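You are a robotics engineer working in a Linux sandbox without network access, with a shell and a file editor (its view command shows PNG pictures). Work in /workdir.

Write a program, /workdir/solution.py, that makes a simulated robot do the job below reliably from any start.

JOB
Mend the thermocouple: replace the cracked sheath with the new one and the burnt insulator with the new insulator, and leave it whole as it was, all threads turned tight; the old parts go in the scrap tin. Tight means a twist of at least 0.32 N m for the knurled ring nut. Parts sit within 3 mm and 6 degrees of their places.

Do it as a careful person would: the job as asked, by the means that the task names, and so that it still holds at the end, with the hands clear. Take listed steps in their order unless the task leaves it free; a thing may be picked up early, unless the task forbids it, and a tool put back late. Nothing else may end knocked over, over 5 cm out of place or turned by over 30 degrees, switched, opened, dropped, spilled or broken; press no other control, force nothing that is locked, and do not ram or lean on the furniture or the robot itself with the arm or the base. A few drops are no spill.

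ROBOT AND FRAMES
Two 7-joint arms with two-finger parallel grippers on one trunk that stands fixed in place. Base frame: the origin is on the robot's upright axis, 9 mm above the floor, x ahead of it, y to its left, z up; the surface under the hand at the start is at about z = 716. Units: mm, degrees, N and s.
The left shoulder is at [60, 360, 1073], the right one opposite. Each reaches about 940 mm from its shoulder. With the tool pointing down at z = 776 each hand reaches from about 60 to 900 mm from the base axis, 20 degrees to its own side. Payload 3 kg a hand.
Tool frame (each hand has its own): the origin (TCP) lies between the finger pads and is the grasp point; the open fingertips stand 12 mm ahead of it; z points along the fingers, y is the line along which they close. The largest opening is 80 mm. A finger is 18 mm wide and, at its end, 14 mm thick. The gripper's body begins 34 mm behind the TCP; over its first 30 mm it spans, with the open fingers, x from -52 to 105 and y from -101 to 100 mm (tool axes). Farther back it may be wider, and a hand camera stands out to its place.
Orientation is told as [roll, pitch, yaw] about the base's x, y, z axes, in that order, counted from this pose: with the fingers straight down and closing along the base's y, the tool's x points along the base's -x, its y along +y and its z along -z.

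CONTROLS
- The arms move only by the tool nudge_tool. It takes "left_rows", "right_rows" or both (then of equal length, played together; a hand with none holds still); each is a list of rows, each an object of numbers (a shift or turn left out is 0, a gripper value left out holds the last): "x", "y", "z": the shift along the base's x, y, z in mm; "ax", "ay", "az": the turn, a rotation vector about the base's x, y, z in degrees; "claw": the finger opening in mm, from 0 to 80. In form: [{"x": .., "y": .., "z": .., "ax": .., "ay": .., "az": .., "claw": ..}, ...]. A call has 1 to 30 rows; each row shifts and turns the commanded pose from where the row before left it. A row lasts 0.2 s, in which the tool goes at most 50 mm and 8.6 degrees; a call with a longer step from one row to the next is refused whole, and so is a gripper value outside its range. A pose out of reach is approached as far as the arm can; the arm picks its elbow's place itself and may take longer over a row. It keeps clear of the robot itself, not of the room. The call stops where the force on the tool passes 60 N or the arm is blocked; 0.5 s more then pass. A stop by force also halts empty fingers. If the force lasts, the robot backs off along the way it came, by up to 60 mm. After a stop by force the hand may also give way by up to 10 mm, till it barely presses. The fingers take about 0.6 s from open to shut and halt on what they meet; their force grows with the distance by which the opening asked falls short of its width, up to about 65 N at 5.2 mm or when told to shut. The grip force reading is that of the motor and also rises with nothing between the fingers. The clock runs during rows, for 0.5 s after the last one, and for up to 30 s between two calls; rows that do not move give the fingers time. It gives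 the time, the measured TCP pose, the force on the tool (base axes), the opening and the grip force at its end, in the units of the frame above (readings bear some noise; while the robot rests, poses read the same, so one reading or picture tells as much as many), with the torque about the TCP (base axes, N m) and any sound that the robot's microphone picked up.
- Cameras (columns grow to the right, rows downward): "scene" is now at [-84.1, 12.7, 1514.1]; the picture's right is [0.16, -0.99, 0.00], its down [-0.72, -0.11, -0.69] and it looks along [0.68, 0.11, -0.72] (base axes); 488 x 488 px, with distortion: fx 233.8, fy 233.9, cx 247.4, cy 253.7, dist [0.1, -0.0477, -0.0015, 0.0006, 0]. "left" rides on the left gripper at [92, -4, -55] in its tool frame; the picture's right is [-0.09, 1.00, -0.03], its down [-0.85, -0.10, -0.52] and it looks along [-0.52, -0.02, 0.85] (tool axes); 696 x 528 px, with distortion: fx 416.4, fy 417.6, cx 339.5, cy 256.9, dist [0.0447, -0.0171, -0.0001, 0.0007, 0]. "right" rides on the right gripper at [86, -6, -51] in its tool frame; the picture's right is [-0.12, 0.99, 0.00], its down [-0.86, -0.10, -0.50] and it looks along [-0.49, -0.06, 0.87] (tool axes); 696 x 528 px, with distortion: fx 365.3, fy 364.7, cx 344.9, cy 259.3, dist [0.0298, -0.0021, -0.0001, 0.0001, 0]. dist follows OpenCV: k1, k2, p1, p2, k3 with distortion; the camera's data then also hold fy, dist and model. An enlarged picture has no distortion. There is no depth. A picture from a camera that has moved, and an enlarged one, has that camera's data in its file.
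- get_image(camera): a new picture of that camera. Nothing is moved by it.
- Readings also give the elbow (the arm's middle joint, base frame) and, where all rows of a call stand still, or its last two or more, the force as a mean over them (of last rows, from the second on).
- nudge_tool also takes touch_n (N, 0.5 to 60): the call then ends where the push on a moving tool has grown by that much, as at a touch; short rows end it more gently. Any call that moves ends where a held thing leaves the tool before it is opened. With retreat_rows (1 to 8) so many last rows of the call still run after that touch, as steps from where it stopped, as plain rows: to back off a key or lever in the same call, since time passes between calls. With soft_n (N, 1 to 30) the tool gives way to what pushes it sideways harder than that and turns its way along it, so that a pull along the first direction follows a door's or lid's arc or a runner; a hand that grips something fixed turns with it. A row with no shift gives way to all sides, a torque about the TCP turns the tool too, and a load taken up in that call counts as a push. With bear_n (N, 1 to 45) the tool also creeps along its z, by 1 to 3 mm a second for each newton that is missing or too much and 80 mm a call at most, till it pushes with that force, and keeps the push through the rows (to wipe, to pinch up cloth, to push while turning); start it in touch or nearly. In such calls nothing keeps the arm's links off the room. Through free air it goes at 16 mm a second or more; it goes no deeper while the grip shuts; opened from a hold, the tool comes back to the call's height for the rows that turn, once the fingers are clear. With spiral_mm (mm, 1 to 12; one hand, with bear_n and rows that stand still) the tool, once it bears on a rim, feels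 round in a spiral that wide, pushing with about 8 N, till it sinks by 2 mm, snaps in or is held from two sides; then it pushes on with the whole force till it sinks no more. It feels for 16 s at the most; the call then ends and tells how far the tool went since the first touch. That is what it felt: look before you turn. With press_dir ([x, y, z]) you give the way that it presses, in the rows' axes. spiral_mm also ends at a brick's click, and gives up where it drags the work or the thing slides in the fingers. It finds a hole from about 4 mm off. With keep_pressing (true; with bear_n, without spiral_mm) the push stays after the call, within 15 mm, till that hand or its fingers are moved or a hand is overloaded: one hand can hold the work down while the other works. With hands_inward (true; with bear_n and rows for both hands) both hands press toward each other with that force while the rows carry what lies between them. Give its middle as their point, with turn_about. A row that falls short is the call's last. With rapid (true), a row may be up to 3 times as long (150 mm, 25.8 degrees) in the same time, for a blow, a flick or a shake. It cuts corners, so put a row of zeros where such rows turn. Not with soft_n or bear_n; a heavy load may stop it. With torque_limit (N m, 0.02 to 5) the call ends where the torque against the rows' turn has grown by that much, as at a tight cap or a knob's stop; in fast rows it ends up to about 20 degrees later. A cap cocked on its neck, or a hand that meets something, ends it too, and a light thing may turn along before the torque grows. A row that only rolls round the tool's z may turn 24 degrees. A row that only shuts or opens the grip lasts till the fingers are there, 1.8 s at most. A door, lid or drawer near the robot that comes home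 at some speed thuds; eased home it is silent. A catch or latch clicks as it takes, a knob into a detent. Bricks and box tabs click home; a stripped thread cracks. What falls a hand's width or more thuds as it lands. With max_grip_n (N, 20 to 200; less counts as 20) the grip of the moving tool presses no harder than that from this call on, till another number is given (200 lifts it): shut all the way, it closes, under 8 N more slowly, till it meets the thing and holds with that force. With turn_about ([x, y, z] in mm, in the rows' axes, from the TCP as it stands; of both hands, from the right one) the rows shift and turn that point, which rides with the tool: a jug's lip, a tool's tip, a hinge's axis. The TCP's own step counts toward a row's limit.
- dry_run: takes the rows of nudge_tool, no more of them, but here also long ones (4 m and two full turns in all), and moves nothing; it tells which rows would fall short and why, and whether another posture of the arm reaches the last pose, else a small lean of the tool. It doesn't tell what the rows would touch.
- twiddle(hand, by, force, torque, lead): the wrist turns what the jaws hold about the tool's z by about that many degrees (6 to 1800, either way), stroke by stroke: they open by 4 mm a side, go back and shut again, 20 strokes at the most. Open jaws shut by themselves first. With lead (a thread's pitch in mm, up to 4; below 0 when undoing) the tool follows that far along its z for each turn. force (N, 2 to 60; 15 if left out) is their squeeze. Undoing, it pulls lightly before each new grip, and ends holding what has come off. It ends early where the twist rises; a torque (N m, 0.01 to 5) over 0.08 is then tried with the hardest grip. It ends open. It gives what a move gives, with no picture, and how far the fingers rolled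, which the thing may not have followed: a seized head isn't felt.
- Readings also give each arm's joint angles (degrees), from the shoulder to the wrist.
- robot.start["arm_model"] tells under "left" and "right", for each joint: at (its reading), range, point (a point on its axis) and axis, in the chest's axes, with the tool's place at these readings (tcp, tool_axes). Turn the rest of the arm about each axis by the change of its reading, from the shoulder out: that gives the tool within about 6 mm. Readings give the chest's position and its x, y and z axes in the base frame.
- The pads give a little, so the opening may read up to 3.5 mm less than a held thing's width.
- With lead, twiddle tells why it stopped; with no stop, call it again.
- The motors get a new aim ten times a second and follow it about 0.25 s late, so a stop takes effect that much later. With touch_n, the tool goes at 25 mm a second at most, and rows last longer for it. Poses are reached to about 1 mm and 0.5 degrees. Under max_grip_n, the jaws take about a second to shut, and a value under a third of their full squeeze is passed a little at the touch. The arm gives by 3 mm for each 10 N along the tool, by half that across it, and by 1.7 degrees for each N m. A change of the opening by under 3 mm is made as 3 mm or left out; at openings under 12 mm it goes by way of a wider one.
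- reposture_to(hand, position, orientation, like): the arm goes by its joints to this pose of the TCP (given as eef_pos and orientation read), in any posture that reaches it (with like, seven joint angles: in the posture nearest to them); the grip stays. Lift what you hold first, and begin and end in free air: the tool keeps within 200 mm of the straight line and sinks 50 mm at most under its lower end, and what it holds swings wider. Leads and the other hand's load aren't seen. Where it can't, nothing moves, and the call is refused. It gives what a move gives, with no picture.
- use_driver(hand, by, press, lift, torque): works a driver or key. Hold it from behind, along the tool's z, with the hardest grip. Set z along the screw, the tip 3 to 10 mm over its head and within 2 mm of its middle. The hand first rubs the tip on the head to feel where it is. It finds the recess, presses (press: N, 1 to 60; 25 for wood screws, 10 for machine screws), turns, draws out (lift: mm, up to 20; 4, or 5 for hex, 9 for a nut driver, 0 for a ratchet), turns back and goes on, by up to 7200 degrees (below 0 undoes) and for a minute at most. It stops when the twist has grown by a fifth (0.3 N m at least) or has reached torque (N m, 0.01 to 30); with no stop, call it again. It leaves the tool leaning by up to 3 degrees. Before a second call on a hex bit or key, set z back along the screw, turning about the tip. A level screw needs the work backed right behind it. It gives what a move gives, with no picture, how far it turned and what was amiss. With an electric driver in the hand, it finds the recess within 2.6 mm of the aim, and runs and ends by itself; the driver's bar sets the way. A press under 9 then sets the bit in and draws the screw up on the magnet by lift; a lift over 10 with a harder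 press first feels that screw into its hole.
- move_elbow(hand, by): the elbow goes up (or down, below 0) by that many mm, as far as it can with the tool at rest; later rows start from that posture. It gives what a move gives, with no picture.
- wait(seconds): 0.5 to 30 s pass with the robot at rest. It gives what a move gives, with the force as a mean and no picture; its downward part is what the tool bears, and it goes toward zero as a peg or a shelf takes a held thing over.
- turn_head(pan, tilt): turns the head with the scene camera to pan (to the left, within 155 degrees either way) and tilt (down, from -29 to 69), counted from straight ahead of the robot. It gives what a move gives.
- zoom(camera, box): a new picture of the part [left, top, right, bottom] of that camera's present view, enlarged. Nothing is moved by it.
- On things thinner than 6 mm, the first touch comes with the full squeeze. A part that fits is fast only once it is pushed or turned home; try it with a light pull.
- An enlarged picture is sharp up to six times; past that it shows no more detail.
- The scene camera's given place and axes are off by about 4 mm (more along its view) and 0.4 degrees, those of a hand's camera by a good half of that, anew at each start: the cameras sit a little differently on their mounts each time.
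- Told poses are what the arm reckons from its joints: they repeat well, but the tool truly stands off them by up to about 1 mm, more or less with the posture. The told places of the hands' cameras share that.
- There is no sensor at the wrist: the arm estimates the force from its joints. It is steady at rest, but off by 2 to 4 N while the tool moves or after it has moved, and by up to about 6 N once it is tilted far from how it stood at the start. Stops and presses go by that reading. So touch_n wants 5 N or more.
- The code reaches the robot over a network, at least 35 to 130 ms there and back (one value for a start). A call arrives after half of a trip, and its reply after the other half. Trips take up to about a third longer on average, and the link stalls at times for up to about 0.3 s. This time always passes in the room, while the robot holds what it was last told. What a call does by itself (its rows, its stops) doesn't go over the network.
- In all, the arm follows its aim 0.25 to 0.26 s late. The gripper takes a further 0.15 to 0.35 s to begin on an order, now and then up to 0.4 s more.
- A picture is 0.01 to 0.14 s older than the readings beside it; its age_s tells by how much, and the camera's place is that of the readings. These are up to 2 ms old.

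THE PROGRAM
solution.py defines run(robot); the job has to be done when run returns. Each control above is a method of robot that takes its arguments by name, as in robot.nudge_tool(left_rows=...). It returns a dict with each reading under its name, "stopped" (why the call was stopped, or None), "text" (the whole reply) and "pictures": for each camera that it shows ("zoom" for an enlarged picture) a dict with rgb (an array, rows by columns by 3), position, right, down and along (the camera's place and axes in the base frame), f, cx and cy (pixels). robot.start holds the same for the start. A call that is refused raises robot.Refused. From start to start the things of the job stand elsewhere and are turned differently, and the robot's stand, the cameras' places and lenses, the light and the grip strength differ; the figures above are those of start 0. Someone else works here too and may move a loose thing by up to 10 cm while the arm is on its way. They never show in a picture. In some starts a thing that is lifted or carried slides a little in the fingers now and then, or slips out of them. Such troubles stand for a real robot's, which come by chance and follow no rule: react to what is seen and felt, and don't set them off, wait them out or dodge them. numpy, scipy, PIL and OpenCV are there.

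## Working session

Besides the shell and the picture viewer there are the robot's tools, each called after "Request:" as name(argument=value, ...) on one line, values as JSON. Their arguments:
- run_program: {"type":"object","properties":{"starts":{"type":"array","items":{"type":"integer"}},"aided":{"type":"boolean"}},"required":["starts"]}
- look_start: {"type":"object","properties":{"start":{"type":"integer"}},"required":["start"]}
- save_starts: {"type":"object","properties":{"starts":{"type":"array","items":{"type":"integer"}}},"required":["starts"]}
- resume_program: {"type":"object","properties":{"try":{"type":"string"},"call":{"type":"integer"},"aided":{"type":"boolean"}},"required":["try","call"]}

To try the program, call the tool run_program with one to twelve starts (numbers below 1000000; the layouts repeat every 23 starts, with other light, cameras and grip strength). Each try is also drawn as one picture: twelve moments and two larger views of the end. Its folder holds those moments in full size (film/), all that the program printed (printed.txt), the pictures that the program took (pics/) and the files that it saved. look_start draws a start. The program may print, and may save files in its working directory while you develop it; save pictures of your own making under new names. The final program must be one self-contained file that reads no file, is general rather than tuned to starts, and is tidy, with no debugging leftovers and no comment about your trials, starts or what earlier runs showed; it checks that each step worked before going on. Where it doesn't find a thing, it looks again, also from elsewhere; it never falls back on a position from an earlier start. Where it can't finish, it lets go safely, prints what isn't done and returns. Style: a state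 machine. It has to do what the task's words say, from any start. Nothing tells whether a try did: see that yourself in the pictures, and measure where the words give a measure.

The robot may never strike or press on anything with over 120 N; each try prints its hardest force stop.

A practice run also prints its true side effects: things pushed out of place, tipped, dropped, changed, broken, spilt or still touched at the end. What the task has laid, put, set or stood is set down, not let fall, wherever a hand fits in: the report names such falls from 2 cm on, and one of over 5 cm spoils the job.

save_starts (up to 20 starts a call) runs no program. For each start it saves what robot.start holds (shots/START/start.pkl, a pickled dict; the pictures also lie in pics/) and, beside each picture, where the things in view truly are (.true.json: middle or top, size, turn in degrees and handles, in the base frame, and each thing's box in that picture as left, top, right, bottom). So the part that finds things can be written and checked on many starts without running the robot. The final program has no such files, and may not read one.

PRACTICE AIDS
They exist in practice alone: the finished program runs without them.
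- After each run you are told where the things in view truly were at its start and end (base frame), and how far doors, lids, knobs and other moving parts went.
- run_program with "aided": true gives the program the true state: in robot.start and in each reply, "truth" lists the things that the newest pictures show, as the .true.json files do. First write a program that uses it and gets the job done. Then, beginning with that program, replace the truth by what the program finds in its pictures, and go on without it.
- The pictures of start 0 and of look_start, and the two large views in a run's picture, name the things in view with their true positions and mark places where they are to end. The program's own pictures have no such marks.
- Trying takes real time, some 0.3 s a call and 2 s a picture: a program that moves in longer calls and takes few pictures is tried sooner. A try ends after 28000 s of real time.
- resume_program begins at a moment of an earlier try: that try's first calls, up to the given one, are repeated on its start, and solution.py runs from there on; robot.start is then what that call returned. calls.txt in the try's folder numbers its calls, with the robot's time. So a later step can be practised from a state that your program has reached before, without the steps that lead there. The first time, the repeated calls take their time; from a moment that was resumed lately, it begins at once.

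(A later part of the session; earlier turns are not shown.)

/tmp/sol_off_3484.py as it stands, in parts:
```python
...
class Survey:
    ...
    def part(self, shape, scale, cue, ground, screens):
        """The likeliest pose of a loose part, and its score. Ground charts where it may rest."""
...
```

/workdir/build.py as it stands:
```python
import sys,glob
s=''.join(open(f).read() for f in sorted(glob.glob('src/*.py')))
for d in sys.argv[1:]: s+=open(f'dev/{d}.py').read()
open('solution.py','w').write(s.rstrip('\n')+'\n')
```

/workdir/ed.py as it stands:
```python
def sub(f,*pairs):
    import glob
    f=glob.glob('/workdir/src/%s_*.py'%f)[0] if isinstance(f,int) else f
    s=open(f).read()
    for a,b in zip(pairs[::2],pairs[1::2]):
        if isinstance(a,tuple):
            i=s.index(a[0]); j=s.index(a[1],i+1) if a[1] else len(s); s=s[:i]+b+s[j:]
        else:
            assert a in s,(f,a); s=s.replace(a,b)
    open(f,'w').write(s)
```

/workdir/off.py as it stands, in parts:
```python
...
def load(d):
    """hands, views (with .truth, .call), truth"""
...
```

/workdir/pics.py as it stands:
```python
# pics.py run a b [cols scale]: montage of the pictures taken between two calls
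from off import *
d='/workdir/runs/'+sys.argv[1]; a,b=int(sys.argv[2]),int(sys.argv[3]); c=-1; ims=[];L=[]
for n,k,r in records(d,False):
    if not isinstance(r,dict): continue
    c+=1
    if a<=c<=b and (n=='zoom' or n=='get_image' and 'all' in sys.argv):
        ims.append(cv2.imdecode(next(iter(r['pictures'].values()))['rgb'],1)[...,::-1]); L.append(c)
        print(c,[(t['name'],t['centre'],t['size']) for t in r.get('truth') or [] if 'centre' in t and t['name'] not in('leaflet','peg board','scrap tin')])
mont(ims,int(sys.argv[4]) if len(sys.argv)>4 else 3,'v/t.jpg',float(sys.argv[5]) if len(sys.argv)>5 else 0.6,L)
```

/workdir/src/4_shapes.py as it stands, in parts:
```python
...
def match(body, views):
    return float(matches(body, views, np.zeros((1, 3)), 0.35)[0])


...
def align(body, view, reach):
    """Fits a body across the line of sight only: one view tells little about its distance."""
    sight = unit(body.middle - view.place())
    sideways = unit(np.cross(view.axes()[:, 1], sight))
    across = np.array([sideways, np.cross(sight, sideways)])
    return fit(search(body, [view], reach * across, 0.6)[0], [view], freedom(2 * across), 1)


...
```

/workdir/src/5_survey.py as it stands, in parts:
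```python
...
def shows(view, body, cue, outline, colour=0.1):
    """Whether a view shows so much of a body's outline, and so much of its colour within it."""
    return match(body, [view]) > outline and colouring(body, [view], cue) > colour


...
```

View /workdir/runs/046_start21/film.png

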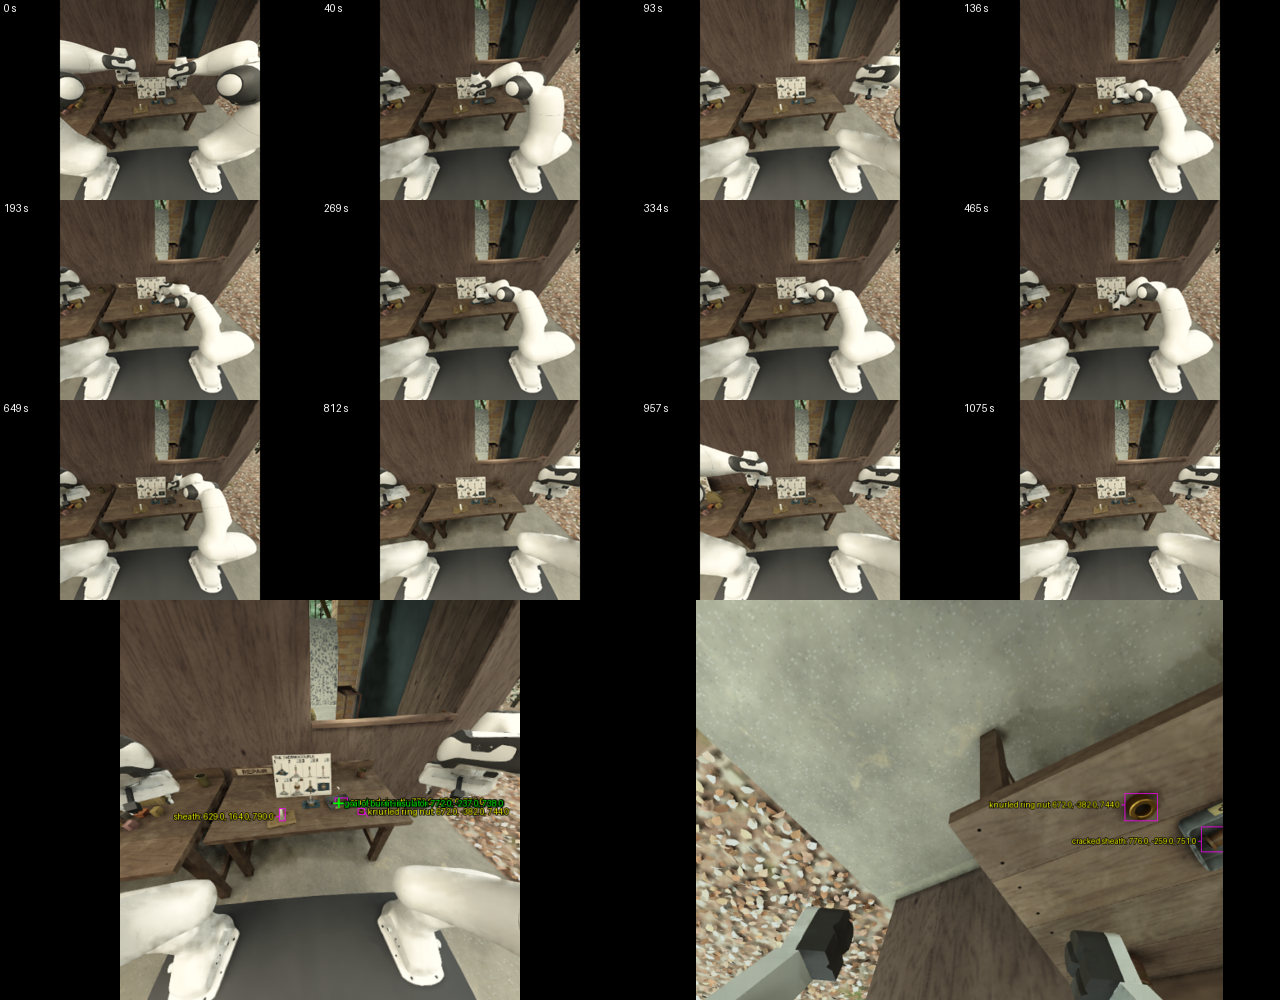

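```bash
cd /workdir && ./lg 046_start21 200 262 250; ./py show.py 046_start21 208 262 insulator > /tmp/s.txt; grep -n "SOUND" /tmp/s.txt | cut -c1-220; grep -A4 "zoom\|get_image" /tmp/s.txt | grep "insulator\|zoom\|get_image" | cut -c1-120 | head -70
```

```text
 #202 sight_load(right) in tool: top [3 -0.2 -3.1] axis lean 48.9 y -0.0 m[0.76, 0.63, 0.76]
 #207 set_down(right) goal B([672 -384 735] tilt 0.0@76) dz 0.2 m[0.76, 0.63, 0.76]
== SCRAP_SHEATH #207 t=382 cpu=20
 #207 next_leg((28 items), None, None) -> Leg(6.7 right (92, 15, (0, 0, -4)) S(2.8 [767 -31 860] h-30/l92.0 q[36 60 2 79 -110 79 -39]) -> S(1.5 [769 -230 755] h105/l-0.5 q[8 55 3 81 -4 44 88]) True)
 #212 take(<cracked sheath HELD>) gap 21.9 F[4.7 -2.9 -6.4] T[-0.17, -0.34, -0.12] err[-0.5 0.2 0.5] q[43 61 -7 78 -103 74 -38] wrist 45
Setback while putting the cracked sheath into the tin: TEST dropped cracked sheath from 58
== RECOVER #215 t=406 cpu=22
 #223 sight_seat(right, <cracked sheath MOUNTED>, h-180/l-15.0) -> -0.24 m[0.56, 0.65, 0.65, 10.74]
== SCRAP_SHEATH #239 t=444 cpu=27
 #239 next_leg((28 items), None, None) -> Leg(7.5 right (92, 15, (0, 0, -4)) S(2.9 [766 -34 860] h0/l92.0 q[41 51 -11 95 -140 60 -14]) -> S(1.7 [770 -233 755] h105/l-0.5 q[8 55 3 81 -4 44 87]) True)
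 #245 take(<cracked sheath HELD>) gap 21.9 F[2.2 -1.8 -4.5] T[0.34, -0.43, 0.11] err[0.2 -0 0.4] q[17 52 16 97 -152 69 -26] wrist 57
 #252 sight_load(right) in tool: top [13.8 -0.2 2.4] axis lean 91.8 y -0.2 m[0.55, 0.54, 0.54]
 #257 set_down(right) goal B([788.6 -301.3 754.5] tilt 92.5@105) dz -3.1 m[0.55, 0.54, 0.54]
 #260 sight_loose(right, <cracked sheath SCRAPPED>, h-180/l30.0) B([786.4 -301.3 754.4] tilt 92.5@104) m[0.50, 0.50, 10.85]
== READ_STACK #260 t=501 cpu=31
Setback while finding the burnt insulator: no insulator is clearly the burnt one
79:     t480 [752.6, -218.7, 964.3] [-23.2, -18.3, -18.7] F[2.9, -2.7, -6.8] T[-0.02, 0.0, -0.21] gap 21.9  SOUND thud, thud
223 zoom {'camera': 'right', 'box': [141, 76, 588, 415]}
        insulator [571.0, 205.0, 758.0] [15.0, 15.0, 22.0]
227 get_image {'camera': 'right'}
        insulator [571.0, 205.0, 758.0] [15.0, 15.0, 22.0]
229 get_image {'camera': 'right'}
        insulator [571.0, 205.0, 758.0] [15.0, 15.0, 22.0]
231 get_image {'camera': 'right'}
        insulator [571.0, 205.0, 758.0] [15.0, 15.0, 22.0]
235 get_image {'camera': 'left'}
        insulator [571.0, 205.0, 758.0] [15.0, 15.0, 22.0]
237 get_image {'camera': 'left'}
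        insulator [571.0, 205.0, 758.0] [15.0, 15.0, 22.0]
239 get_image {'camera': 'left'}
        insulator [571.0, 205.0, 758.0] [15.0, 15.0, 22.0]
250 zoom {'camera': 'right', 'box': [30, 0, 693, 503]}
        insulator [571.0, 205.0, 758.0] [15.0, 15.0, 22.0]
        insulator [901.0, -306.0, 741.0] [15.0, 15.0, 22.0]
252 zoom {'camera': 'right', 'box': [46, 76, 642, 528]}
        insulator [571.0, 205.0, 758.0] [15.0, 15.0, 22.0]
        insulator [901.0, -306.0, 741.0] [15.0, 15.0, 22.0]
260 zoom {'camera': 'right', 'box': [112, 55, 616, 437]}
        insulator [571.0, 205.0, 758.0] [15.0, 15.0, 22.0]
        insulator [901.0, -306.0, 741.0] [15.0, 15.0, 22.0]
```

```bash
cd /workdir && ./lg 046_start18 255 445 280 | grep -v "^==" 
```

```text
 #256 stroke(-70.00) -> (45.28, None) [755 104.9 780.1] gap 46.0 F[-2.1 1.4 1.8] T[0.28, 0.08, 0.07] err[0.2 0.4 0.1] q[-4 53 24 92 65 27 61]
 #257 comes_off() -> True [755 104.9 780.1] gap 46.0 F[-1 2 -1.8] T[0.05, -0.02, 0.05] err[1.2 0.7 -0.3] q[-4 53 24 92 64 27 61]
DROPS {8: 63.35805788969378, 3: 92.87953743912931, 4: 41.42558700083978}
 #261 sight_load(left) in tool: top [4.2 0.2 -3.4] axis lean 50.0 y 0.1 m[0.76, 0.75, 0.75]
 #266 set_down(left) goal B([598 -90 723.7] tilt 0.0@-90) dz -0.1 m[0.76, 0.75, 0.75]
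 #266 next_leg((18 items), None, None) -> Leg(7.0 right (72, 13, (0, 0, 0)) S(2.2 [754 105 868] h-30/l72.0 q[45 70 -1 51 -81 68 -62]) -> S(2.7 [750 -194 741] h105/l-20.5 q[40 61 -28 82 6 43 95]) True)
 #273 take(<cracked sheath HELD>) gap 25.1 F[-2.1 -1.3 -1 ] T[-0.05, -0.17, 0.03] err[0.4 1.1 0.3] q[40 71 10 51 -90 71 -63] wrist 129
Setback while putting the cracked sheath into the tin: the cracked sheath cannot be laid into the tin in this grip
 #285 sight_load(right) in tool: top [12.2 -1.2 -3.5] axis lean 71.7 y -0.4 m[0.55, 0.50, 0.50]
 #290 set_down(right) goal B([602 -188 723.7] tilt 0.0@178) dz 1.0 m[0.55, 0.50, 0.50]
 #306 next_leg((25 items), None, None) -> Leg(4.3 right (72, 13, (0, 0, 0)) S(0.3 [602 -188 808] h-60/l72.0 q[36 42 -0 112 -76 76 -27]) -> S(2.0 [758 -221 741] h-75/l-20.5 q[8 58 -0 78 27 50 -116]) True)
 #312 sight_loose(right, <cracked sheath LOOSE>, h-60/l72.0) B([606.3 -191.6 723.5]) m[0.54, 0.54, 10.40]
 #312 next_leg((25 items), None, None) -> Leg(3.4 right (72, 13, (0, 0, 0)) S(0.1 [606 -192 807] h-60/l72.0 q[36 42 -0 111 -77 76 -27]) -> S(1.9 [758 -221 741] h-75/l-20.5 q[8 58 -0 78 27 50 -116]) True)
 #317 take(<cracked sheath LOST>) -> RAISED gap 40.0 F[-3.5 -1.1 -1.5] T[-0.09, -0.28, 0.07] err[-0.1 -0.8 0 ] q[42 37 -8 114 -73 74 -31] wrist 124 m[0.46, 10.07]
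Setback while putting the cracked sheath into the tin: the cracked sheath has moved
 #325 sight_seat(left, <cracked sheath MOUNTED>, h-180/l-15.0) -> inf m[0.24, 0.08, 0.08]
 #328 sight_seat(left, <cracked sheath MOUNTED>, h-110/l-15.0) -> inf m[0.24, 0.12, 0.12]
 #349 sight_loose(right, <cracked sheath LOOSE>, h-180/l-15.0) B([601.9 -188.8 724.8]) m[0.69, 0.69, 10.52]
 #349 next_leg((12 items), None, None) -> Leg(4.3 right (82, 50, (0, 0, -3)) S(0.5 [600 -191 772] h60/l82.0 q[-1 43 2 126 118 76 9]) -> S(0.7 [759 -227 746] h150/l-10.5 q[8 53 4 90 -20 31 57]) True)
 #351 sight_loose(right, <cracked sheath LOOSE>, h60/l82.0) B([604.2 -185.4 724.7]) m[0.61, 0.61, 10.78]
 #351 next_leg((12 items), None, None) -> Leg(4.2 right (82, 50, (0, 0, -3)) S(0.1 [603 -188 772] h60/l82.0 q[-0 43 2 126 119 75 9]) -> S(0.9 [759 -227 746] h150/l-10.5 q[8 53 4 90 -20 31 57]) True)
 #356 take(<cracked sheath HELD>) gap 24.2 F[-0.5 -1.7 -0.4] T[0.33, -0.11, -0.22] err[0.3 0 -0.2] q[-16 45 17 125 113 67 6] wrist 16 m[0.59, 10.46]
Setback while putting the cracked sheath into the tin: TEST dropped cracked sheath from 93
 #367 sight_seat(left, <cracked sheath MOUNTED>, h-180/l-15.0) -> inf m[0.22, 0.09, 0.09]
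 #369 sight_seat(left, <cracked sheath MOUNTED>, h-110/l-15.0) -> inf m[0.20, 0.10, 0.10]
 #393 sight_loose(right, <cracked sheath LOOSE>, h-180/l-15.0) B([601.4 -188.6 724.8]) m[0.69, 0.69, 10.51]
 #393 next_leg((21 items), None, None) -> Leg(4.1 right (82, 32, (0, 0, -3)) S(0.3 [599 -187 790] h-30/l82.0 q[41 41 -5 125 -110 74 -12]) -> S(1.2 [733 -192 745] h-165/l-10.5 q[11 49 3 98 -5 22 2]) True)
 #397 sight_loose(right, <cracked sheath LOOSE>, h-30/l82.0) B([607.1 -189.5 724.7]) m[0.53, 0.53, 10.69]
 #397 next_leg((21 items), None, None) -> Leg(4.1 right (82, 32, (0, 0, -3)) S(0.1 [605 -188 790] h-30/l82.0 q[40 41 -5 124 -111 73 -12]) -> S(1.4 [733 -192 745] h-165/l-10.5 q[11 49 3 98 -5 22 2]) True)
 #402 take(<cracked sheath LOST>) -> RAISED gap 39.8 F[-2.1 -0.8 -2.2] T[-0.08, -0.34, -0.06] err[-0.4 -0.1 0.1] q[32 32 2 130 -113 76 -18] wrist 90 m[0.53, 10.08]
Setback while putting the cracked sheath into the tin: the cracked sheath has moved
 #410 sight_seat(left, <cracked sheath MOUNTED>, h-180/l-15.0) -> inf m[0.25, 0.09, 0.09]
 #413 sight_seat(left, <cracked sheath MOUNTED>, h-110/l-15.0) -> inf m[0.19, 0.10, 0.10]
 #434 sight_loose(right, <cracked sheath LOOSE>, h-180/l-15.0) B([601.3 -188.9 724.6]) m[0.67, 0.67, 10.51]
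 #434 next_leg((23 items), None, None) -> Leg(3.8 right (72, 13, (0, 0, 0)) S(0.2 [601 -189 808] h-60/l72.0 q[36 42 -0 112 -76 76 -27]) -> S(2.2 [758 -221 741] h-75/l-20.5 q[7 58 -0 78 27 50 -116]) True)
 #436 sight_loose(right, <cracked sheath LOOSE>, h-60/l72.0) B([603.5 -187.9 725.5]) m[0.54, 0.54, 10.37]
 #436 next_leg((23 items), None, None) -> Leg(3.5 right (72, 13, (0, 0, 0)) S(0.0 [604 -188 809] h-75/l72.0 q[36 47 1 100 -63 86 -30]) -> S(2.0 [758 -221 741] h-75/l-20.5 q[7 58 -0 78 27 50 -116]) True)
 #441 take(<cracked sheath HELD>) gap 24.8 F[-2.7 -1.4 -1.7] T[-0.2, -0.08, 0.21] err[-0 -0.4 -0.1] q[31 48 6 100 -66 88 -29] wrist 88 m[0.65, 10.15]
Setback while putting the cracked sheath into the tin: TEST dropped cracked sheath from 41
```

```bash
cd /workdir && grep -H -B1 "has moved" runs/*/log.txt | grep "take(" | sed -E 's/log.txt-//; s/ gap.* m\[/ m[/' | cut -c1-150; echo; grep -h " take(<.*HELD" runs/0[2-4]*/log.txt | grep -v "m\[\]" | sed -E "s/.*take\(<(.*) HELD.* m\['([0-9.]+)', '([0-9.]+)'.*/\2 \3 \1/" | sort -k2 -n | head -14; echo;  grep -h " take(<.*HELD" runs/0[2-4]*/log.txt | grep -v "m\[\]" | sed -E "s/.*take\(<(.*) HELD.* m\['([0-9.]+)', '([0-9.]+)'.*/\2 \3 \1/" | sort -k1 -n | head -8; grep -c "cannot be laid" runs/0[2-4]*/log.txt | grep -v ":0"
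```

```text
runs/018_start12/  #322 take(<new sheath LOOSE>) -> RAISED m['0.51', '10.07'] 0.2s
runs/018_start5/  #313 take(<sound insulator LOOSE>) -> RAISED m['0.02'] 0.2s
runs/019_start14/  #310 take(<sound insulator LOST>) -> RAISED m['0.01'] 0.2s
runs/021_start11/  #315 take(<new insulator LOST>) -> RAISED m['0.14'] 0.2s
runs/021_start45/  #278 take(<sound insulator LOST>) -> RAISED m['0.02'] 0.2s
runs/024_start108/  #254 take(<sound insulator LOST>) -> RAISED m['0.02'] 0.2s
runs/024_start127/  #336 take(<new insulator LOST>) -> RAISED m['0.07'] 0.2s
runs/024_start95/  #262 take(<new insulator LOST>) -> RAISED m['0.02'] 0.2s
runs/037_start312/  #361 take(<sound insulator LOST>) -> RAISED m['0.03'] 0.2s
runs/037_start402/  #289 take(<new insulator LOST>) -> RAISED m['0.12'] 0.2s
runs/042_start4/  #252 take(<new insulator LOST>) -> RAISED m['0.02'] 0.2s
runs/042_start9/  #427 take(<new insulator LOST>) -> RAISED m['0.06'] 0.2s
runs/045_start10/  #466 take(<new insulator LOST>) -> RAISED m['0.01'] 0.2s
runs/045_start13/  #443 take(<new insulator LOST>) -> RAISED m['0.02'] 0.2s
runs/045_start15/  #418 take(<sound insulator LOST>) -> RAISED m['0.04'] 0.2s
runs/046_start18/  #317 take(<cracked sheath LOST>) -> RAISED m['0.46', '10.07'] 0.2s
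runs/046_start18/  #402 take(<cracked sheath LOST>) -> RAISED m['0.53', '10.08'] 0.2s
runs/046_start21/  #421 take(<sound insulator LOST>) -> RAISED m['0.09'] 0.2s

0.65 10.15 cracked sheath
0.61 10.17 cracked sheath
0.53 10.19 new sheath
0.60 10.19 new sheath
0.67 10.20 sound insulator
0.73 10.20 sound insulator
0.55 10.26 sound insulator
0.58 10.27 new insulator
0.49 10.28 new insulator
0.61 10.28 sound insulator
0.68 10.28 new insulator
0.67 10.29 new insulator
0.64 10.30 new sheath
0.68 10.31 sound insulator

0.39 10.63 new insulator
0.49 10.28 new insulator
0.49 10.35 new insulator
0.49 10.92 ring nut
0.50 10.89 ring nut
0.50 10.90 ring nut
0.51 10.88 ring nut
0.53 10.19 new sheath
runs/024_start110/log.txt:1
runs/046_start18/log.txt:1
```

```bash
cd /workdir && grep "new sheath" runs/018_start12/log.txt | cut -c1-200 | head; grep -B3 -A1 "cannot be laid" runs/024_start110/log.txt | cut -c1-260;  ./py pics.py 046_start18 274 280 1 1.0
```

```text
  #38 sight_loose(left, <new sheath LOOSE>, h-180/l-15.0) -> None B([856.7  77.  729.7] tilt 0.0@0) m['0.73', '0.73', '10.88'] 0.4s
  #319 sight_loose(left, <new sheath LOOSE>, h30/l42.0) -> None B([858.   78.6 728.9] tilt 0.0@0) m['0.70', '0.70', '10.94'] 0.3s
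  #322 take(<new sheath LOOSE>) -> RAISED gap 39.2 F[ 0.6 -1.2 -1. ] T[0.06, 0.01, 0.23] err[0.2 0.  0.3] q[  26.   60.   -8.   68.  -45.   25. -104.] wrist 134 m['0.51', '10.07'] 0.2s
Setback while putting on the new sheath: the new sheath has moved
  #345 sight_loose(left, <new sheath LOOSE>, h-60/l42.0) -> None B([858.6  77.3 729. ] tilt 0.0@0) m['0.58', '0.58', '10.78'] 0.3s
  #350 take(<new sheath HELD>) -> None gap 24.0 F[-0.4 -0.3 -0.2] T[-0.05, -0.23, 0.54] err[ 0.2  0.1 -0.2] q[14. 66.  5. 61. 50. 31. 96.] wrist 160 m['0.48', '10.52'] 0.2s
  #365 sight_seat(left, <new sheath MOUNTED>, h0/l42.0) -> -0.91  m['0.53', '10.32'] 0.4s
== SCRAP_SHEATH #264 t=446 cpu=24
  #264 next_leg((32 items), None, None) -> Leg(6.6 right (72, 13, (0, 0, 0)) S(1.8 [754. 105. 868.] h-30/l72.0 q[ 45.  70.  -1.  51. -81.  68. -63.]) -> S(2.7 [ 758. -222.  742.] h-75/l-20.5 q[   7.   58.   -0.   78.   27.   50. -116.]) True)  m[] 2.3s
  #271 take(<cracked sheath HELD>) -> None gap 25.2 F[1.9 2.7 1.6] T[0.02, 0.23, 0.0] err[0.3 0.1 0.2] q[ 41.  70.   8.  51. -89.  71. -62.] wrist 127 m[] 0.2s
Setback while putting the cracked sheath into the tin: the cracked sheath cannot be laid into the tin in this grip
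== RECOVER #275 t=481 cpu=27
277 [('insulator', [700.0, 218.0, 737.0], [17.0, 17.0, 25.0]), ('sheath', [682.0, 82.0, 773.0], [34.0, 32.0, 97.0]), ('knurled ring nut', [598.0, -89.0, 736.0], [48.0, 48.0, 22.0]), ('cracked sheath', [736.0, -113.0, 915.0], [34.0, 32.0, 97.0])]
```

View /workdir/v/t.jpg

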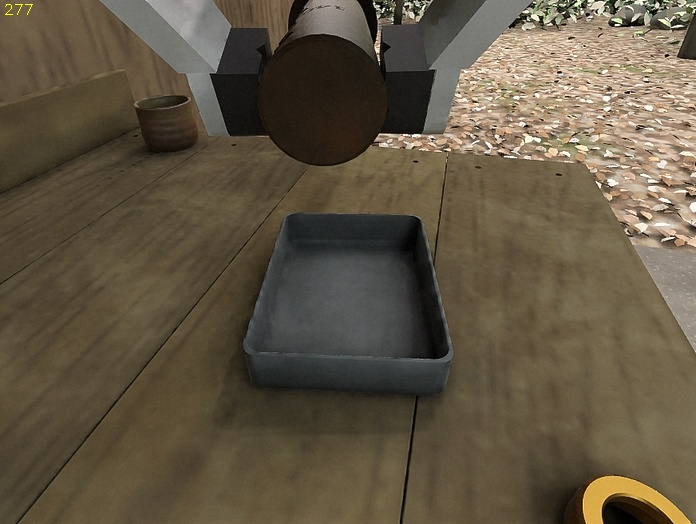

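```bash
cd /workdir && cat > e.py <<'EOF'
from ed import sub
sub(8, '''                    and not shows(view, align(part.body, view, 3), part.cue, 0.25):
''', '''                    and match(align(part.body, view, 3), [view]) < 0.3:
''')
EOF
python e.py; ./lg 046_start18 660 720 250 | head -20; ./py pics.py 046_start18 670 677 2 0.8
```

```text
 #660 sight_load(left) in tool: top [4.1 -0.1 -12.5] axis lean 14.7 y -0.1 m[0.67, 0.57, 0.57]
 #662 sight_tip(left) -> [-1.1 -0.8 0 ] m[0.65]
 #666 thread_on(left) -> 1.26 gap 25.5 F[-2.1 1 1.9] T[0.01, -0.32, 0.07] err[1.3 0.3 0 ] q[19 56 -3 60 14 75 43] m[0.67, 0.57, 0.57, 0.65]
 #671 sight_seat(left, <new sheath MOUNTED>, h-150/l15.0) -> -1.42 m[0.42, 0.53, 0.53, 10.45]
== FIT_NUT #671 t=1346 cpu=122
 #671 stroke(B([755 104.9 774.3])) -> Leg(2.9 left (50, 5.5, (0.0, 0.0, 0.0)) S(0.0 [755 105 790] h-115/l50.0 q[11 70 -4 53 52 81 54]) -> S(0.0 [755 105 790] h-45/l50.0 q[16 50 6 91 112 17 47]) True)
 #671 next_leg((B([755 104.9 774.3])), (Grip(lean=50, depth=5.5, offset=(0.0, 0.0, 0.0), cost=0.0, skew=0.0, sweep=0.0)), (left)) -> Leg(2.5 left (50, 5.5, (0.0, 0.0, 0.0)) S(0.3 [598 -89 740] h-105/l50.0 q[34 55 -3 89 77 51 47]) -> S(2.3 [755 105 79
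 #676 sight_loose(left, <ring nut LOST>, h-105/l50.0) -> RAISED B([598.3 -88.9 723.4]) m[0.03, 0.03, 0.06, 0.06]
Setback while putting the ring nut back: the ring nut is not where it was
== RECOVER #676 t=1360 cpu=123
 #680 sight_seat(left, <ring nut MOUNTED>, h-180/l-15.0) -> inf m[0.17, 0.16, 0.16]
 #682 sight_seat(left, <ring nut MOUNTED>, h-110/l-15.0) -> inf m[0.25, 0.12, 0.12]
 #703 sight_loose(right, <ring nut LOOSE>, h-180/l-15.0) B([634.7 -32.8 723.8]) m[0.69, 0.69, 10.83]
== FIT_NUT #703 t=1426 cpu=133
 #703 stroke(B([755 104.9 774.3])) -> Leg(2.9 left (50, 5.5, (0.0, 0.0, 0.0)) S(0.0 [755 105 790] h-115/l50.0 q[11 70 -4 53 52 81 54]) -> S(0.0 [755 105 790] h-45/l50.0 q[16 50 6 91 112 17 47]) True)
 #703 next_leg((B([755 104.9 774.3])), (Grip(lean=50, depth=5.5, offset=(0.0, 0.0, 0.0), cost=0.0, skew=0.0, sweep=0.0)), (left)) -> Leg(3.1 left (50, 5.5, (0.0, 0.0, 0.0)) S(0.3 [635 -33 740] h15/l50.0 q[39 52 0 96 -93 39 -44]) -> S(2.2 [755 105 790
 #708 sight_loose(left, <ring nut LOOSE>, h15/l50.0) B([637.2 -32.2 724.3]) m[0.63, 0.63, 10.82]
 #708 next_leg((B([755 104.9 774.3])), (Grip(lean=50, depth=5.5, offset=(0.0, 0.0, 0.0), cost=0.0, skew=0.0, sweep=0.0)), (left)) -> Leg(2.0 left (50, 5.5, (0.0, 0.0, 0.0)) S(0.1 [637 -32 740] h15/l50.0 q[39 52 0 96 -93 39 -44]) -> S(2.0 [755 105 790
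 #712 take(<ring nut HELD>) gap 47.1 F[-1.8 2.2 4.1] T[-0.16, 0.21, 0.0] err[0.3 -0.2 -0.2] q[33 52 7 96 -97 42 -44] wrist 91 m[0.72, 10.95]
 #717 sight_load(left) in tool: top [3.6 0 -4.9] axis lean 49.9 y 0.3 m[0.76, 0.76, 0.76]
671 [('insulator', [754.0, 104.0, 798.0], [17.0, 17.0, 25.0]), ('insulator', [754.0, 104.0, 823.0], [17.0, 17.0, 25.0]), ('insulator', [755.0, 104.0, 848.0], [17.0, 17.0, 25.0]), ('sheath', [754.0, 103.0, 834.0], [34.0, 32.0, 97.0]), ('knurled ring nut', [636.0, -33.0, 736.0], [48.0, 48.0, 22.0]), ('cracked sheath', [753.0, -184.0, 744.0], [34.0, 32.0, 97.0]), ('burnt insulator', [761.0, -237.0, 742.0], [17.0, 17.0, 25.0])]
673 [('insulator', [754.0, 104.0, 798.0], [17.0, 17.0, 25.0]), ('insulator', [754.0, 104.0, 823.0], [17.0, 17.0, 25.0]), ('insulator', [755.0, 104.0, 848.0], [17.0, 17.0, 25.0]), ('sheath', [754.0, 103.0, 834.0], [34.0, 32.0, 97.0]), ('knurled ring nut', [636.0, -33.0, 736.0], [48.0, 48.0, 22.0]), ('cracked sheath', [753.0, -184.0, 744.0], [34.0, 32.0, 97.0]), ('burnt insulator', [761.0, -237.0, 742.0], [17.0, 17.0, 25.0])]
676 [('insulator', [754.0, 104.0, 798.0], [17.0, 17.0, 25.0]), ('insulator', [754.0, 104.0, 823.0], [17.0, 17.0, 25.0]), ('insulator', [755.0, 104.0, 848.0], [17.0, 17.0, 25.0]), ('sheath', [754.0, 103.0, 834.0], [34.0, 32.0, 97.0]), ('knurled ring nut', [636.0, -33.0, 736.0], [48.0, 48.0, 22.0]), ('cracked sheath', [753.0, -184.0, 744.0], [34.0, 32.0, 97.0]), ('burnt insulator', [761.0, -237.0, 742.0], [17.0, 17.0, 25.0])]
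```

View /workdir/v/t.jpg

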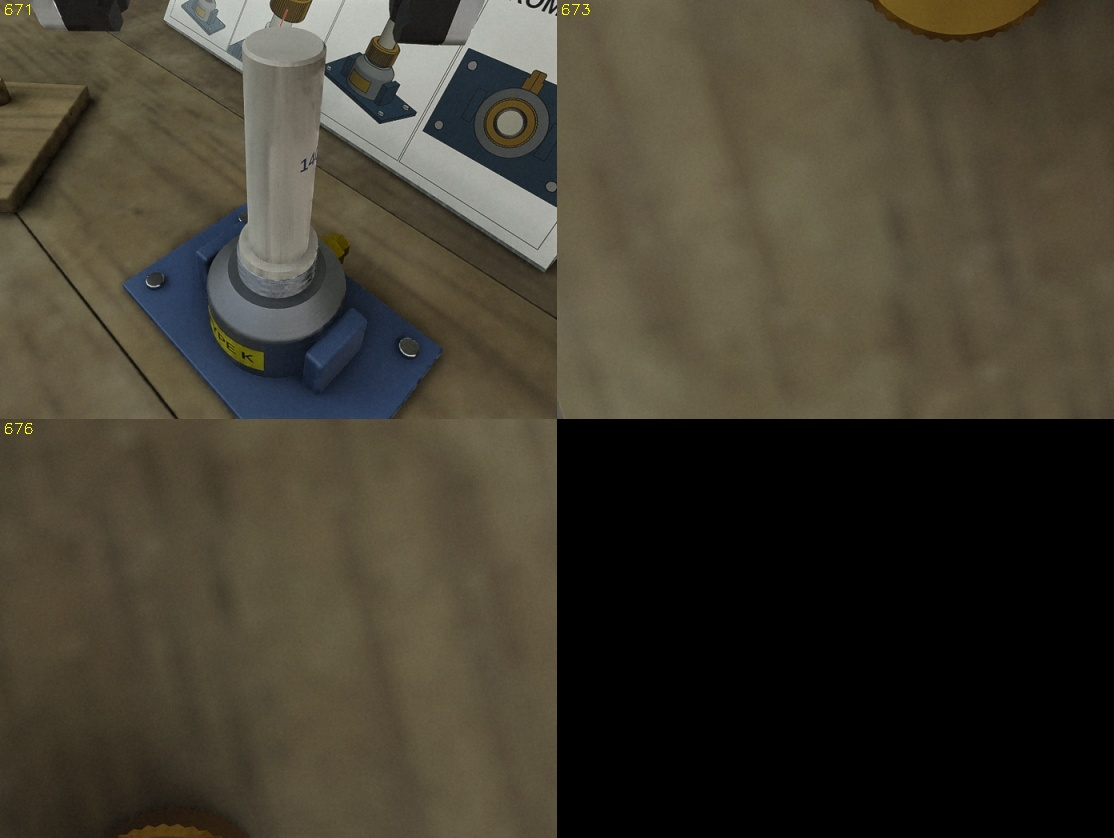

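```bash
cd /workdir && python build.py && python -c "import solution" && awk 'length>100' solution.py; grep -n -i "trial\|start [0-9]\|TEST\|debug\|truth\|open(" solution.py; python -m pyflakes solution.py 2>/dev/null; md5sum solution.py | tee final.md5; cp solution.py solution_047.py; rm -rf src_047; cp -r src src_047; wc -l solution.py
```

```text
168:        """A quick test that no pose within reach fails."""
6781306b42c564a9c0911246ae4195ad  solution.py
2262 solution.py
```

Request:
run_program(starts=[409,410,411,412,413,414,415,416,417,418])

```text
start 409: the program ran to its end; ended at 1186 s after 640 calls; force stops 0; side effects: none; picture: runs/047_start409/film.png
truly, at the start (base frame, mm): insulator middle [700.0, 218.0, 737.0], turned -51.0 degrees; sheath middle [682.0, 82.0, 773.0], turned 67.0 degrees; knurled ring nut middle [754.0, 105.0, 787.0], turned -89.0 degrees; cracked sheath middle [754.0, 105.0, 834.0], turned -89.0 degrees; scrap tin top [754.0, -209.0, 729.0], turned -77.0 degrees
truly, at the end (base frame, mm): sheath middle [754.0, 105.0, 834.0], turned 83.0 degrees; knurled ring nut middle [754.0, 105.0, 787.0], turned -168.0 degrees; cracked sheath middle [751.0, -196.0, 744.0], turned 104.0 degrees; burnt insulator middle [760.0, -236.0, 742.0], turned 38.0 degrees; scrap tin top [754.0, -209.0, 729.0], turned -77.0 degrees
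Setback while threading on the new insulator and those above it: the new insulator has moved
The thermocouple is mended, and the old parts are in the scrap tin.

start 410: the program ran to its end; ended at 1024 s after 531 calls; force stops 0; side effects: none; picture: runs/047_start410/film.png
truly, at the start (base frame, mm): insulator middle [844.0, -98.0, 732.0], turned 79.0 degrees; sheath middle [622.0, 147.0, 783.0], turned -10.0 degrees; knurled ring nut middle [770.0, -86.0, 782.0], turned -91.0 degrees; cracked sheath middle [770.0, -86.0, 826.0], turned -91.0 degrees; scrap tin top [785.0, -359.0, 729.0], turned -144.0 degrees; peg board middle [636.0, 103.0, 740.0], turned -104.0 degrees
truly, at the end (base frame, mm): sheath middle [771.0, -85.0, 826.0], turned 5.0 degrees; knurled ring nut middle [770.0, -86.0, 782.0], turned -56.0 degrees; cracked sheath middle [802.0, -350.0, 742.0], turned 126.0 degrees; burnt insulator middle [776.0, -400.0, 740.0], turned -75.0 degrees; scrap tin top [785.0, -359.0, 729.0], turned -144.0 degrees
The thermocouple is mended, and the old parts are in the scrap tin.

start 411: the program ran to its end; ended at 1350 s after 808 calls; force stops 0; side effects: none; picture: runs/047_start411/film.png
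truly, at the start (base frame, mm): insulator middle [828.0, 359.0, 748.0], turned 123.0 degrees; sheath middle [720.0, 35.0, 769.0], turned -60.0 degrees; knurled ring nut middle [805.0, 68.0, 781.0], turned -100.0 degrees; cracked sheath middle [805.0, 68.0, 826.0], turned -100.0 degrees; scrap tin top [731.0, -240.0, 727.0], turned -113.0 degrees; scrap tin middle [731.0, -240.0, 740.0], turned -113.0 degrees
truly, at the end (base frame, mm): sheath middle [805.0, 68.0, 826.0], turned -44.0 degrees; knurled ring nut middle [805.0, 68.0, 781.0], turned -110.0 degrees; cracked sheath middle [726.0, -259.0, 741.0], turned -165.0 degrees; burnt insulator middle [748.0, -197.0, 739.0], turned 154.0 degrees; scrap tin top [731.0, -240.0, 727.0], turned -113.0 degrees
Setback while threading on the new insulator and those above it: the sound insulator has moved
The thermocouple is mended, and the old parts are in the scrap tin.

start 412: the program ran to its end; ended at 980 s after 516 calls; force stops 0; side effects: none; picture: runs/047_start412/film.png
truly, at the start (base frame, mm): insulator middle [571.0, 205.0, 758.0], turned 74.0 degrees; sheath middle [629.0, 164.0, 790.0], turned 108.0 degrees; knurled ring nut middle [770.0, -33.0, 789.0], turned -87.0 degrees; cracked sheath middle [770.0, -33.0, 832.0], turned -87.0 degrees; scrap tin top [772.0, -237.0, 738.0], turned -78.0 degrees; peg board middle [631.0, 171.0, 749.0], turned -80.0 degrees; scrap tin middle [772.0, -237.0, 749.0], turned -78.0 degrees
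truly, at the end (base frame, mm): sheath middle [770.0, -33.0, 832.0], turned -87.0 degrees; knurled ring nut middle [770.0, -33.0, 789.0], turned -52.0 degrees; cracked sheath middle [766.0, -216.0, 751.0], turned 60.0 degrees; burnt insulator middle [779.0, -269.0, 749.0], turned -44.0 degrees; scrap tin top [772.0, -237.0, 738.0], turned -78.0 degrees
The thermocouple is mended, and the old parts are in the scrap tin.

start 413: the program ran to its end; ended at 1043 s after 529 calls; force stops 0; side effects: none; picture: runs/047_start413/film.png
truly, at the start (base frame, mm): insulator middle [628.0, 186.0, 729.0], turned 84.0 degrees; sheath middle [816.0, 96.0, 762.0], turned -11.0 degrees; knurled ring nut middle [757.0, -57.0, 775.0], turned -88.0 degrees; cracked sheath middle [757.0, -57.0, 819.0], turned -88.0 degrees; scrap tin top [661.0, -276.0, 722.0], turned -67.0 degrees; peg board middle [736.0, 163.0, 733.0], turned -124.0 degrees; scrap tin middle [661.0, -276.0, 735.0], turned -67.0 degrees
truly, at the end (base frame, mm): sheath middle [757.0, -57.0, 819.0], turned -41.0 degrees; knurled ring nut middle [757.0, -57.0, 775.0], turned 43.0 degrees; cracked sheath middle [671.0, -298.0, 736.0], turned 111.0 degrees; burnt insulator middle [651.0, -248.0, 734.0], turned -147.0 degrees; scrap tin top [661.0, -276.0, 722.0], turned -67.0 degrees
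Setback while threading on the new insulator and those above it: the new insulator has moved
The thermocouple is mended, and the old parts are in the scrap tin.

start 414: the program ran to its end; ended at 1128 s after 628 calls; force stops 0; side effects: none; picture: runs/047_start414/film.png
truly, at the start (base frame, mm): insulator middle [591.0, 337.0, 741.0], turned 83.0 degrees; sheath middle [854.0, 221.0, 760.0], turned 12.0 degrees; knurled ring nut middle [787.0, 63.0, 772.0], turned -83.0 degrees; cracked sheath middle [787.0, 63.0, 816.0], turned -83.0 degrees; scrap tin top [711.0, -139.0, 720.0], turned -92.0 degrees; scrap tin middle [711.0, -139.0, 733.0], turned -92.0 degrees; peg board middle [628.0, 281.0, 731.0], turned -100.0 degrees
truly, at the end (base frame, mm): sheath middle [787.0, 63.0, 816.0], turned -7.0 degrees; knurled ring nut middle [787.0, 63.0, 772.0], turned 113.0 degrees; cracked sheath middle [707.0, -161.0, 734.0], turned 1.0 degrees; burnt insulator middle [713.0, -90.0, 732.0], turned 149.0 degrees; scrap tin top [711.0, -139.0, 720.0], turned -92.0 degrees
The thermocouple is mended, and the old parts are in the scrap tin.

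start 415: the program ran to its end; ended at 1188 s after 695 calls; force stops 0; side effects: none; picture: runs/047_start415/film.png
truly, at the start (base frame, mm): insulator middle [678.0, 255.0, 742.0], turned 123.0 degrees; sheath middle [749.0, 251.0, 789.0], turned 129.0 degrees; knurled ring nut middle [785.0, -13.0, 788.0], turned -93.0 degrees; cracked sheath middle [785.0, -13.0, 831.0], turned -93.0 degrees; scrap tin top [799.0, -242.0, 735.0], turned -79.0 degrees; scrap tin middle [799.0, -242.0, 746.0], turned -79.0 degrees; peg board middle [818.0, 203.0, 746.0], turned -72.0 degrees
truly, at the end (base frame, mm): sheath middle [786.0, -13.0, 831.0], turned 39.0 degrees; knurled ring nut middle [785.0, -13.0, 788.0], turned -5.0 degrees; cracked sheath middle [806.0, -266.0, 748.0], turned 13.0 degrees; burnt insulator middle [790.0, -200.0, 746.0], turned -4.0 degrees; scrap tin top [799.0, -242.0, 735.0], turned -79.0 degrees
Setback while putting the ring nut back: the right hand was stopped in row 4 (right hand): the held thing left the tool; the commanded pose is now the measured one
The thermocouple is mended, and the old parts are in the scrap tin.

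start 416: the program ran to its end; ended at 1163 s after 663 calls; force stops 0; side effects: none; picture: runs/047_start416/film.png
truly, at the start (base frame, mm): insulator middle [616.0, 107.0, 747.0], turned -14.0 degrees; sheath middle [636.0, 199.0, 782.0], turned -147.0 degrees; knurled ring nut middle [755.0, 50.0, 781.0], turned -88.0 degrees; cracked sheath middle [755.0, 50.0, 828.0], turned -88.0 degrees; scrap tin top [814.0, -222.0, 724.0], turned -119.0 degrees; peg board middle [618.0, 202.0, 736.0], turned -83.0 degrees
truly, at the end (base frame, mm): sheath middle [756.0, 49.0, 828.0], turned -118.0 degrees; knurled ring nut middle [755.0, 50.0, 781.0], turned -104.0 degrees; cracked sheath middle [827.0, -206.0, 738.0], turned 150.0 degrees; burnt insulator middle [791.0, -267.0, 736.0], turned -28.0 degrees; scrap tin top [814.0, -222.0, 724.0], turned -119.0 degrees
The thermocouple is mended, and the old parts are in the scrap tin.

start 417: the program ran to its end; ended at 1028 s after 549 calls; force stops 0; side effects: none; picture: runs/047_start417/film.png
truly, at the start (base frame, mm): insulator middle [659.0, 318.0, 740.0], turned 60.0 degrees; sheath middle [795.0, 351.0, 772.0], turned 34.0 degrees; knurled ring nut middle [802.0, 218.0, 784.0], turned -80.0 degrees; cracked sheath middle [802.0, 218.0, 827.0], turned -80.0 degrees; scrap tin top [752.0, 18.0, 733.0], turned -48.0 degrees; scrap tin middle [752.0, 18.0, 745.0], turned -48.0 degrees
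truly, at the end (base frame, mm): sheath middle [802.0, 218.0, 827.0], turned -41.0 degrees; knurled ring nut middle [802.0, 218.0, 784.0], turned 45.0 degrees; cracked sheath middle [768.0, 3.0, 746.0], turned 46.0 degrees; burnt insulator middle [732.0, 61.0, 744.0], turned -79.0 degrees; scrap tin top [752.0, 18.0, 733.0], turned -48.0 degrees
The thermocouple is mended, and the old parts are in the scrap tin.

start 418: the program ran to its end; ended at 924 s after 454 calls; force stops 0; side effects: none; picture: runs/047_start418/film.png
truly, at the start (base frame, mm): insulator middle [678.0, 185.0, 740.0], turned 165.0 degrees; sheath middle [811.0, 221.0, 790.0], turned 111.0 degrees; knurled ring nut middle [747.0, -98.0, 789.0], turned -99.0 degrees; cracked sheath middle [747.0, -98.0, 836.0], turned -99.0 degrees; scrap tin top [725.0, -270.0, 732.0], turned -107.0 degrees; peg board middle [804.0, 184.0, 744.0], turned -120.0 degrees; scrap tin middle [725.0, -270.0, 745.0], turned -107.0 degrees
truly, at the end (base frame, mm): sheath middle [747.0, -97.0, 836.0], turned 36.0 degrees; knurled ring nut middle [747.0, -98.0, 789.0], turned 55.0 degrees; cracked sheath middle [734.0, -250.0, 747.0], turned 82.0 degrees; burnt insulator middle [718.0, -295.0, 744.0], turned -69.0 degrees; scrap tin top [725.0, -270.0, 732.0], turned -107.0 degrees
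The thermocouple is mended, and the old parts are in the scrap tin.
```

```bash
cd /workdir; ls runs/047_start418/pics | tail -32 | tr '\n' ' '; echo; tail -45 runs/047_start418/calls.txt | cut -c1-220 | head -24
```

```text
305_zoom.json 305_zoom.png 307_zoom.json 307_zoom.png 317_zoom.json 317_zoom.png 324_zoom.json 324_zoom.png 326_zoom.json 326_zoom.png 332_zoom.json 332_zoom.png 334_zoom.json 334_zoom.png 482_zoom.json 482_zoom.png 485_right.json 485_right.png 487_right.json 487_right.png 489_right.json 489_right.png 494_left.json 494_left.png 496_left.json 496_left.png 498_left.json 498_left.png 502_zoom.json 502_zoom.png 505_zoom.json 505_zoom.png 
410 842.4 s nudge_tool
411 845.4 s nudge_tool
412 846.6 s move_elbow
413 848.4 s nudge_tool
414 849.9 s nudge_tool
415 852.0 s nudge_tool
416 852.8 s nudge_tool
417 854.3 s nudge_tool
418 855.5 s nudge_tool
419 858.7 s nudge_tool
420 860.0 s nudge_tool
421 860.8 s nudge_tool
422 862.0 s nudge_tool
423 863.8 s nudge_tool
424 864.8 s nudge_tool
425 865.9 s nudge_tool
426 866.7 s nudge_tool
427 871.1 s nudge_tool
428 872.5 s nudge_tool
429 872.7 s zoom
430 876.6 s nudge_tool
431 877.8 s nudge_tool
432 877.9 s get_image
433 881.0 s nudge_tool
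```

```bash
cd /workdir && cat runs/047_start418/pics/305_zoom.json | head -c 600; cat > t_final.py <<'EOF'
"""t_final.py run start:x,y,z ... : views aimed at the thermocouple (nut middle given) -> v/t.jpg"""
import sys, glob, json, numpy as np, cv2
rows=[]
for a in sys.argv[2:]:
    s,p=a.split(':'); p=np.array(p.split(','),float); tiles=[]
    for f in sorted(glob.glob(f'runs/{sys.argv[1]}_start{s}/pics/*_zoom.json'),key=lambda f:int(f.split('/')[-1].split('_')[0])):
        j=json.load(open(f)); A=np.array([j['right'],j['down'],j['along']]); l=A@(p+[0,0,28]-j['position'])
        u=np.array([j['cx'],j['cy']])+j['f']*l[:2]/l[2]; im=cv2.imread(f[:-4]+'png'); span=im.shape[0]*l[2]/j['f']
        if l[2]>0 and 155<span<185 and np.abs(u-np.array(im.shape[1::-1])/2).max()<45:
            t=cv2.resize(im[:,int(u[0])-130:int(u[0])+130],(104,210),interpolation=cv2.INTER_AREA); t=np.clip(t*(110/t.mean()),0,255).astype(np.uint8)
            cv2.putText(t,s,(2,12),0,0.45,(0,255,255),1); tiles.append(t)
    rows.append(tiles)
n=max(map(len,rows)); rows=[np.hstack(r+[np.zeros_like(r[0])]*(n-len(r))) for r in rows]
if len(rows)%2: rows.append(np.zeros_like(rows[0]))
h=len(rows)//2; cv2.imwrite('v/t.jpg',np.hstack([np.vstack(rows[:h]),np.vstack(rows[h:])]))
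EOF
python t_final.py 047 409:754,105,787 410:770,-86,782 411:805,68,781 412:770,-33,789 413:757,-57,775 414:787,63,772 415:785,-13,788 416:755,50,781 417:802,218,784 418:747,-98,789
```

```text
{"position": [819.0, -101.7, 1056.8], "right": [0.0481, -0.9973, -0.0559], "down": [-0.9363, -0.0645, 0.3453], "along": [-0.3479, 0.0357, -0.9368], "f": 468.0, "cx": 347.3, "cy": 204.9, "age_s": 0.024}
```

View /workdir/v/t.jpg

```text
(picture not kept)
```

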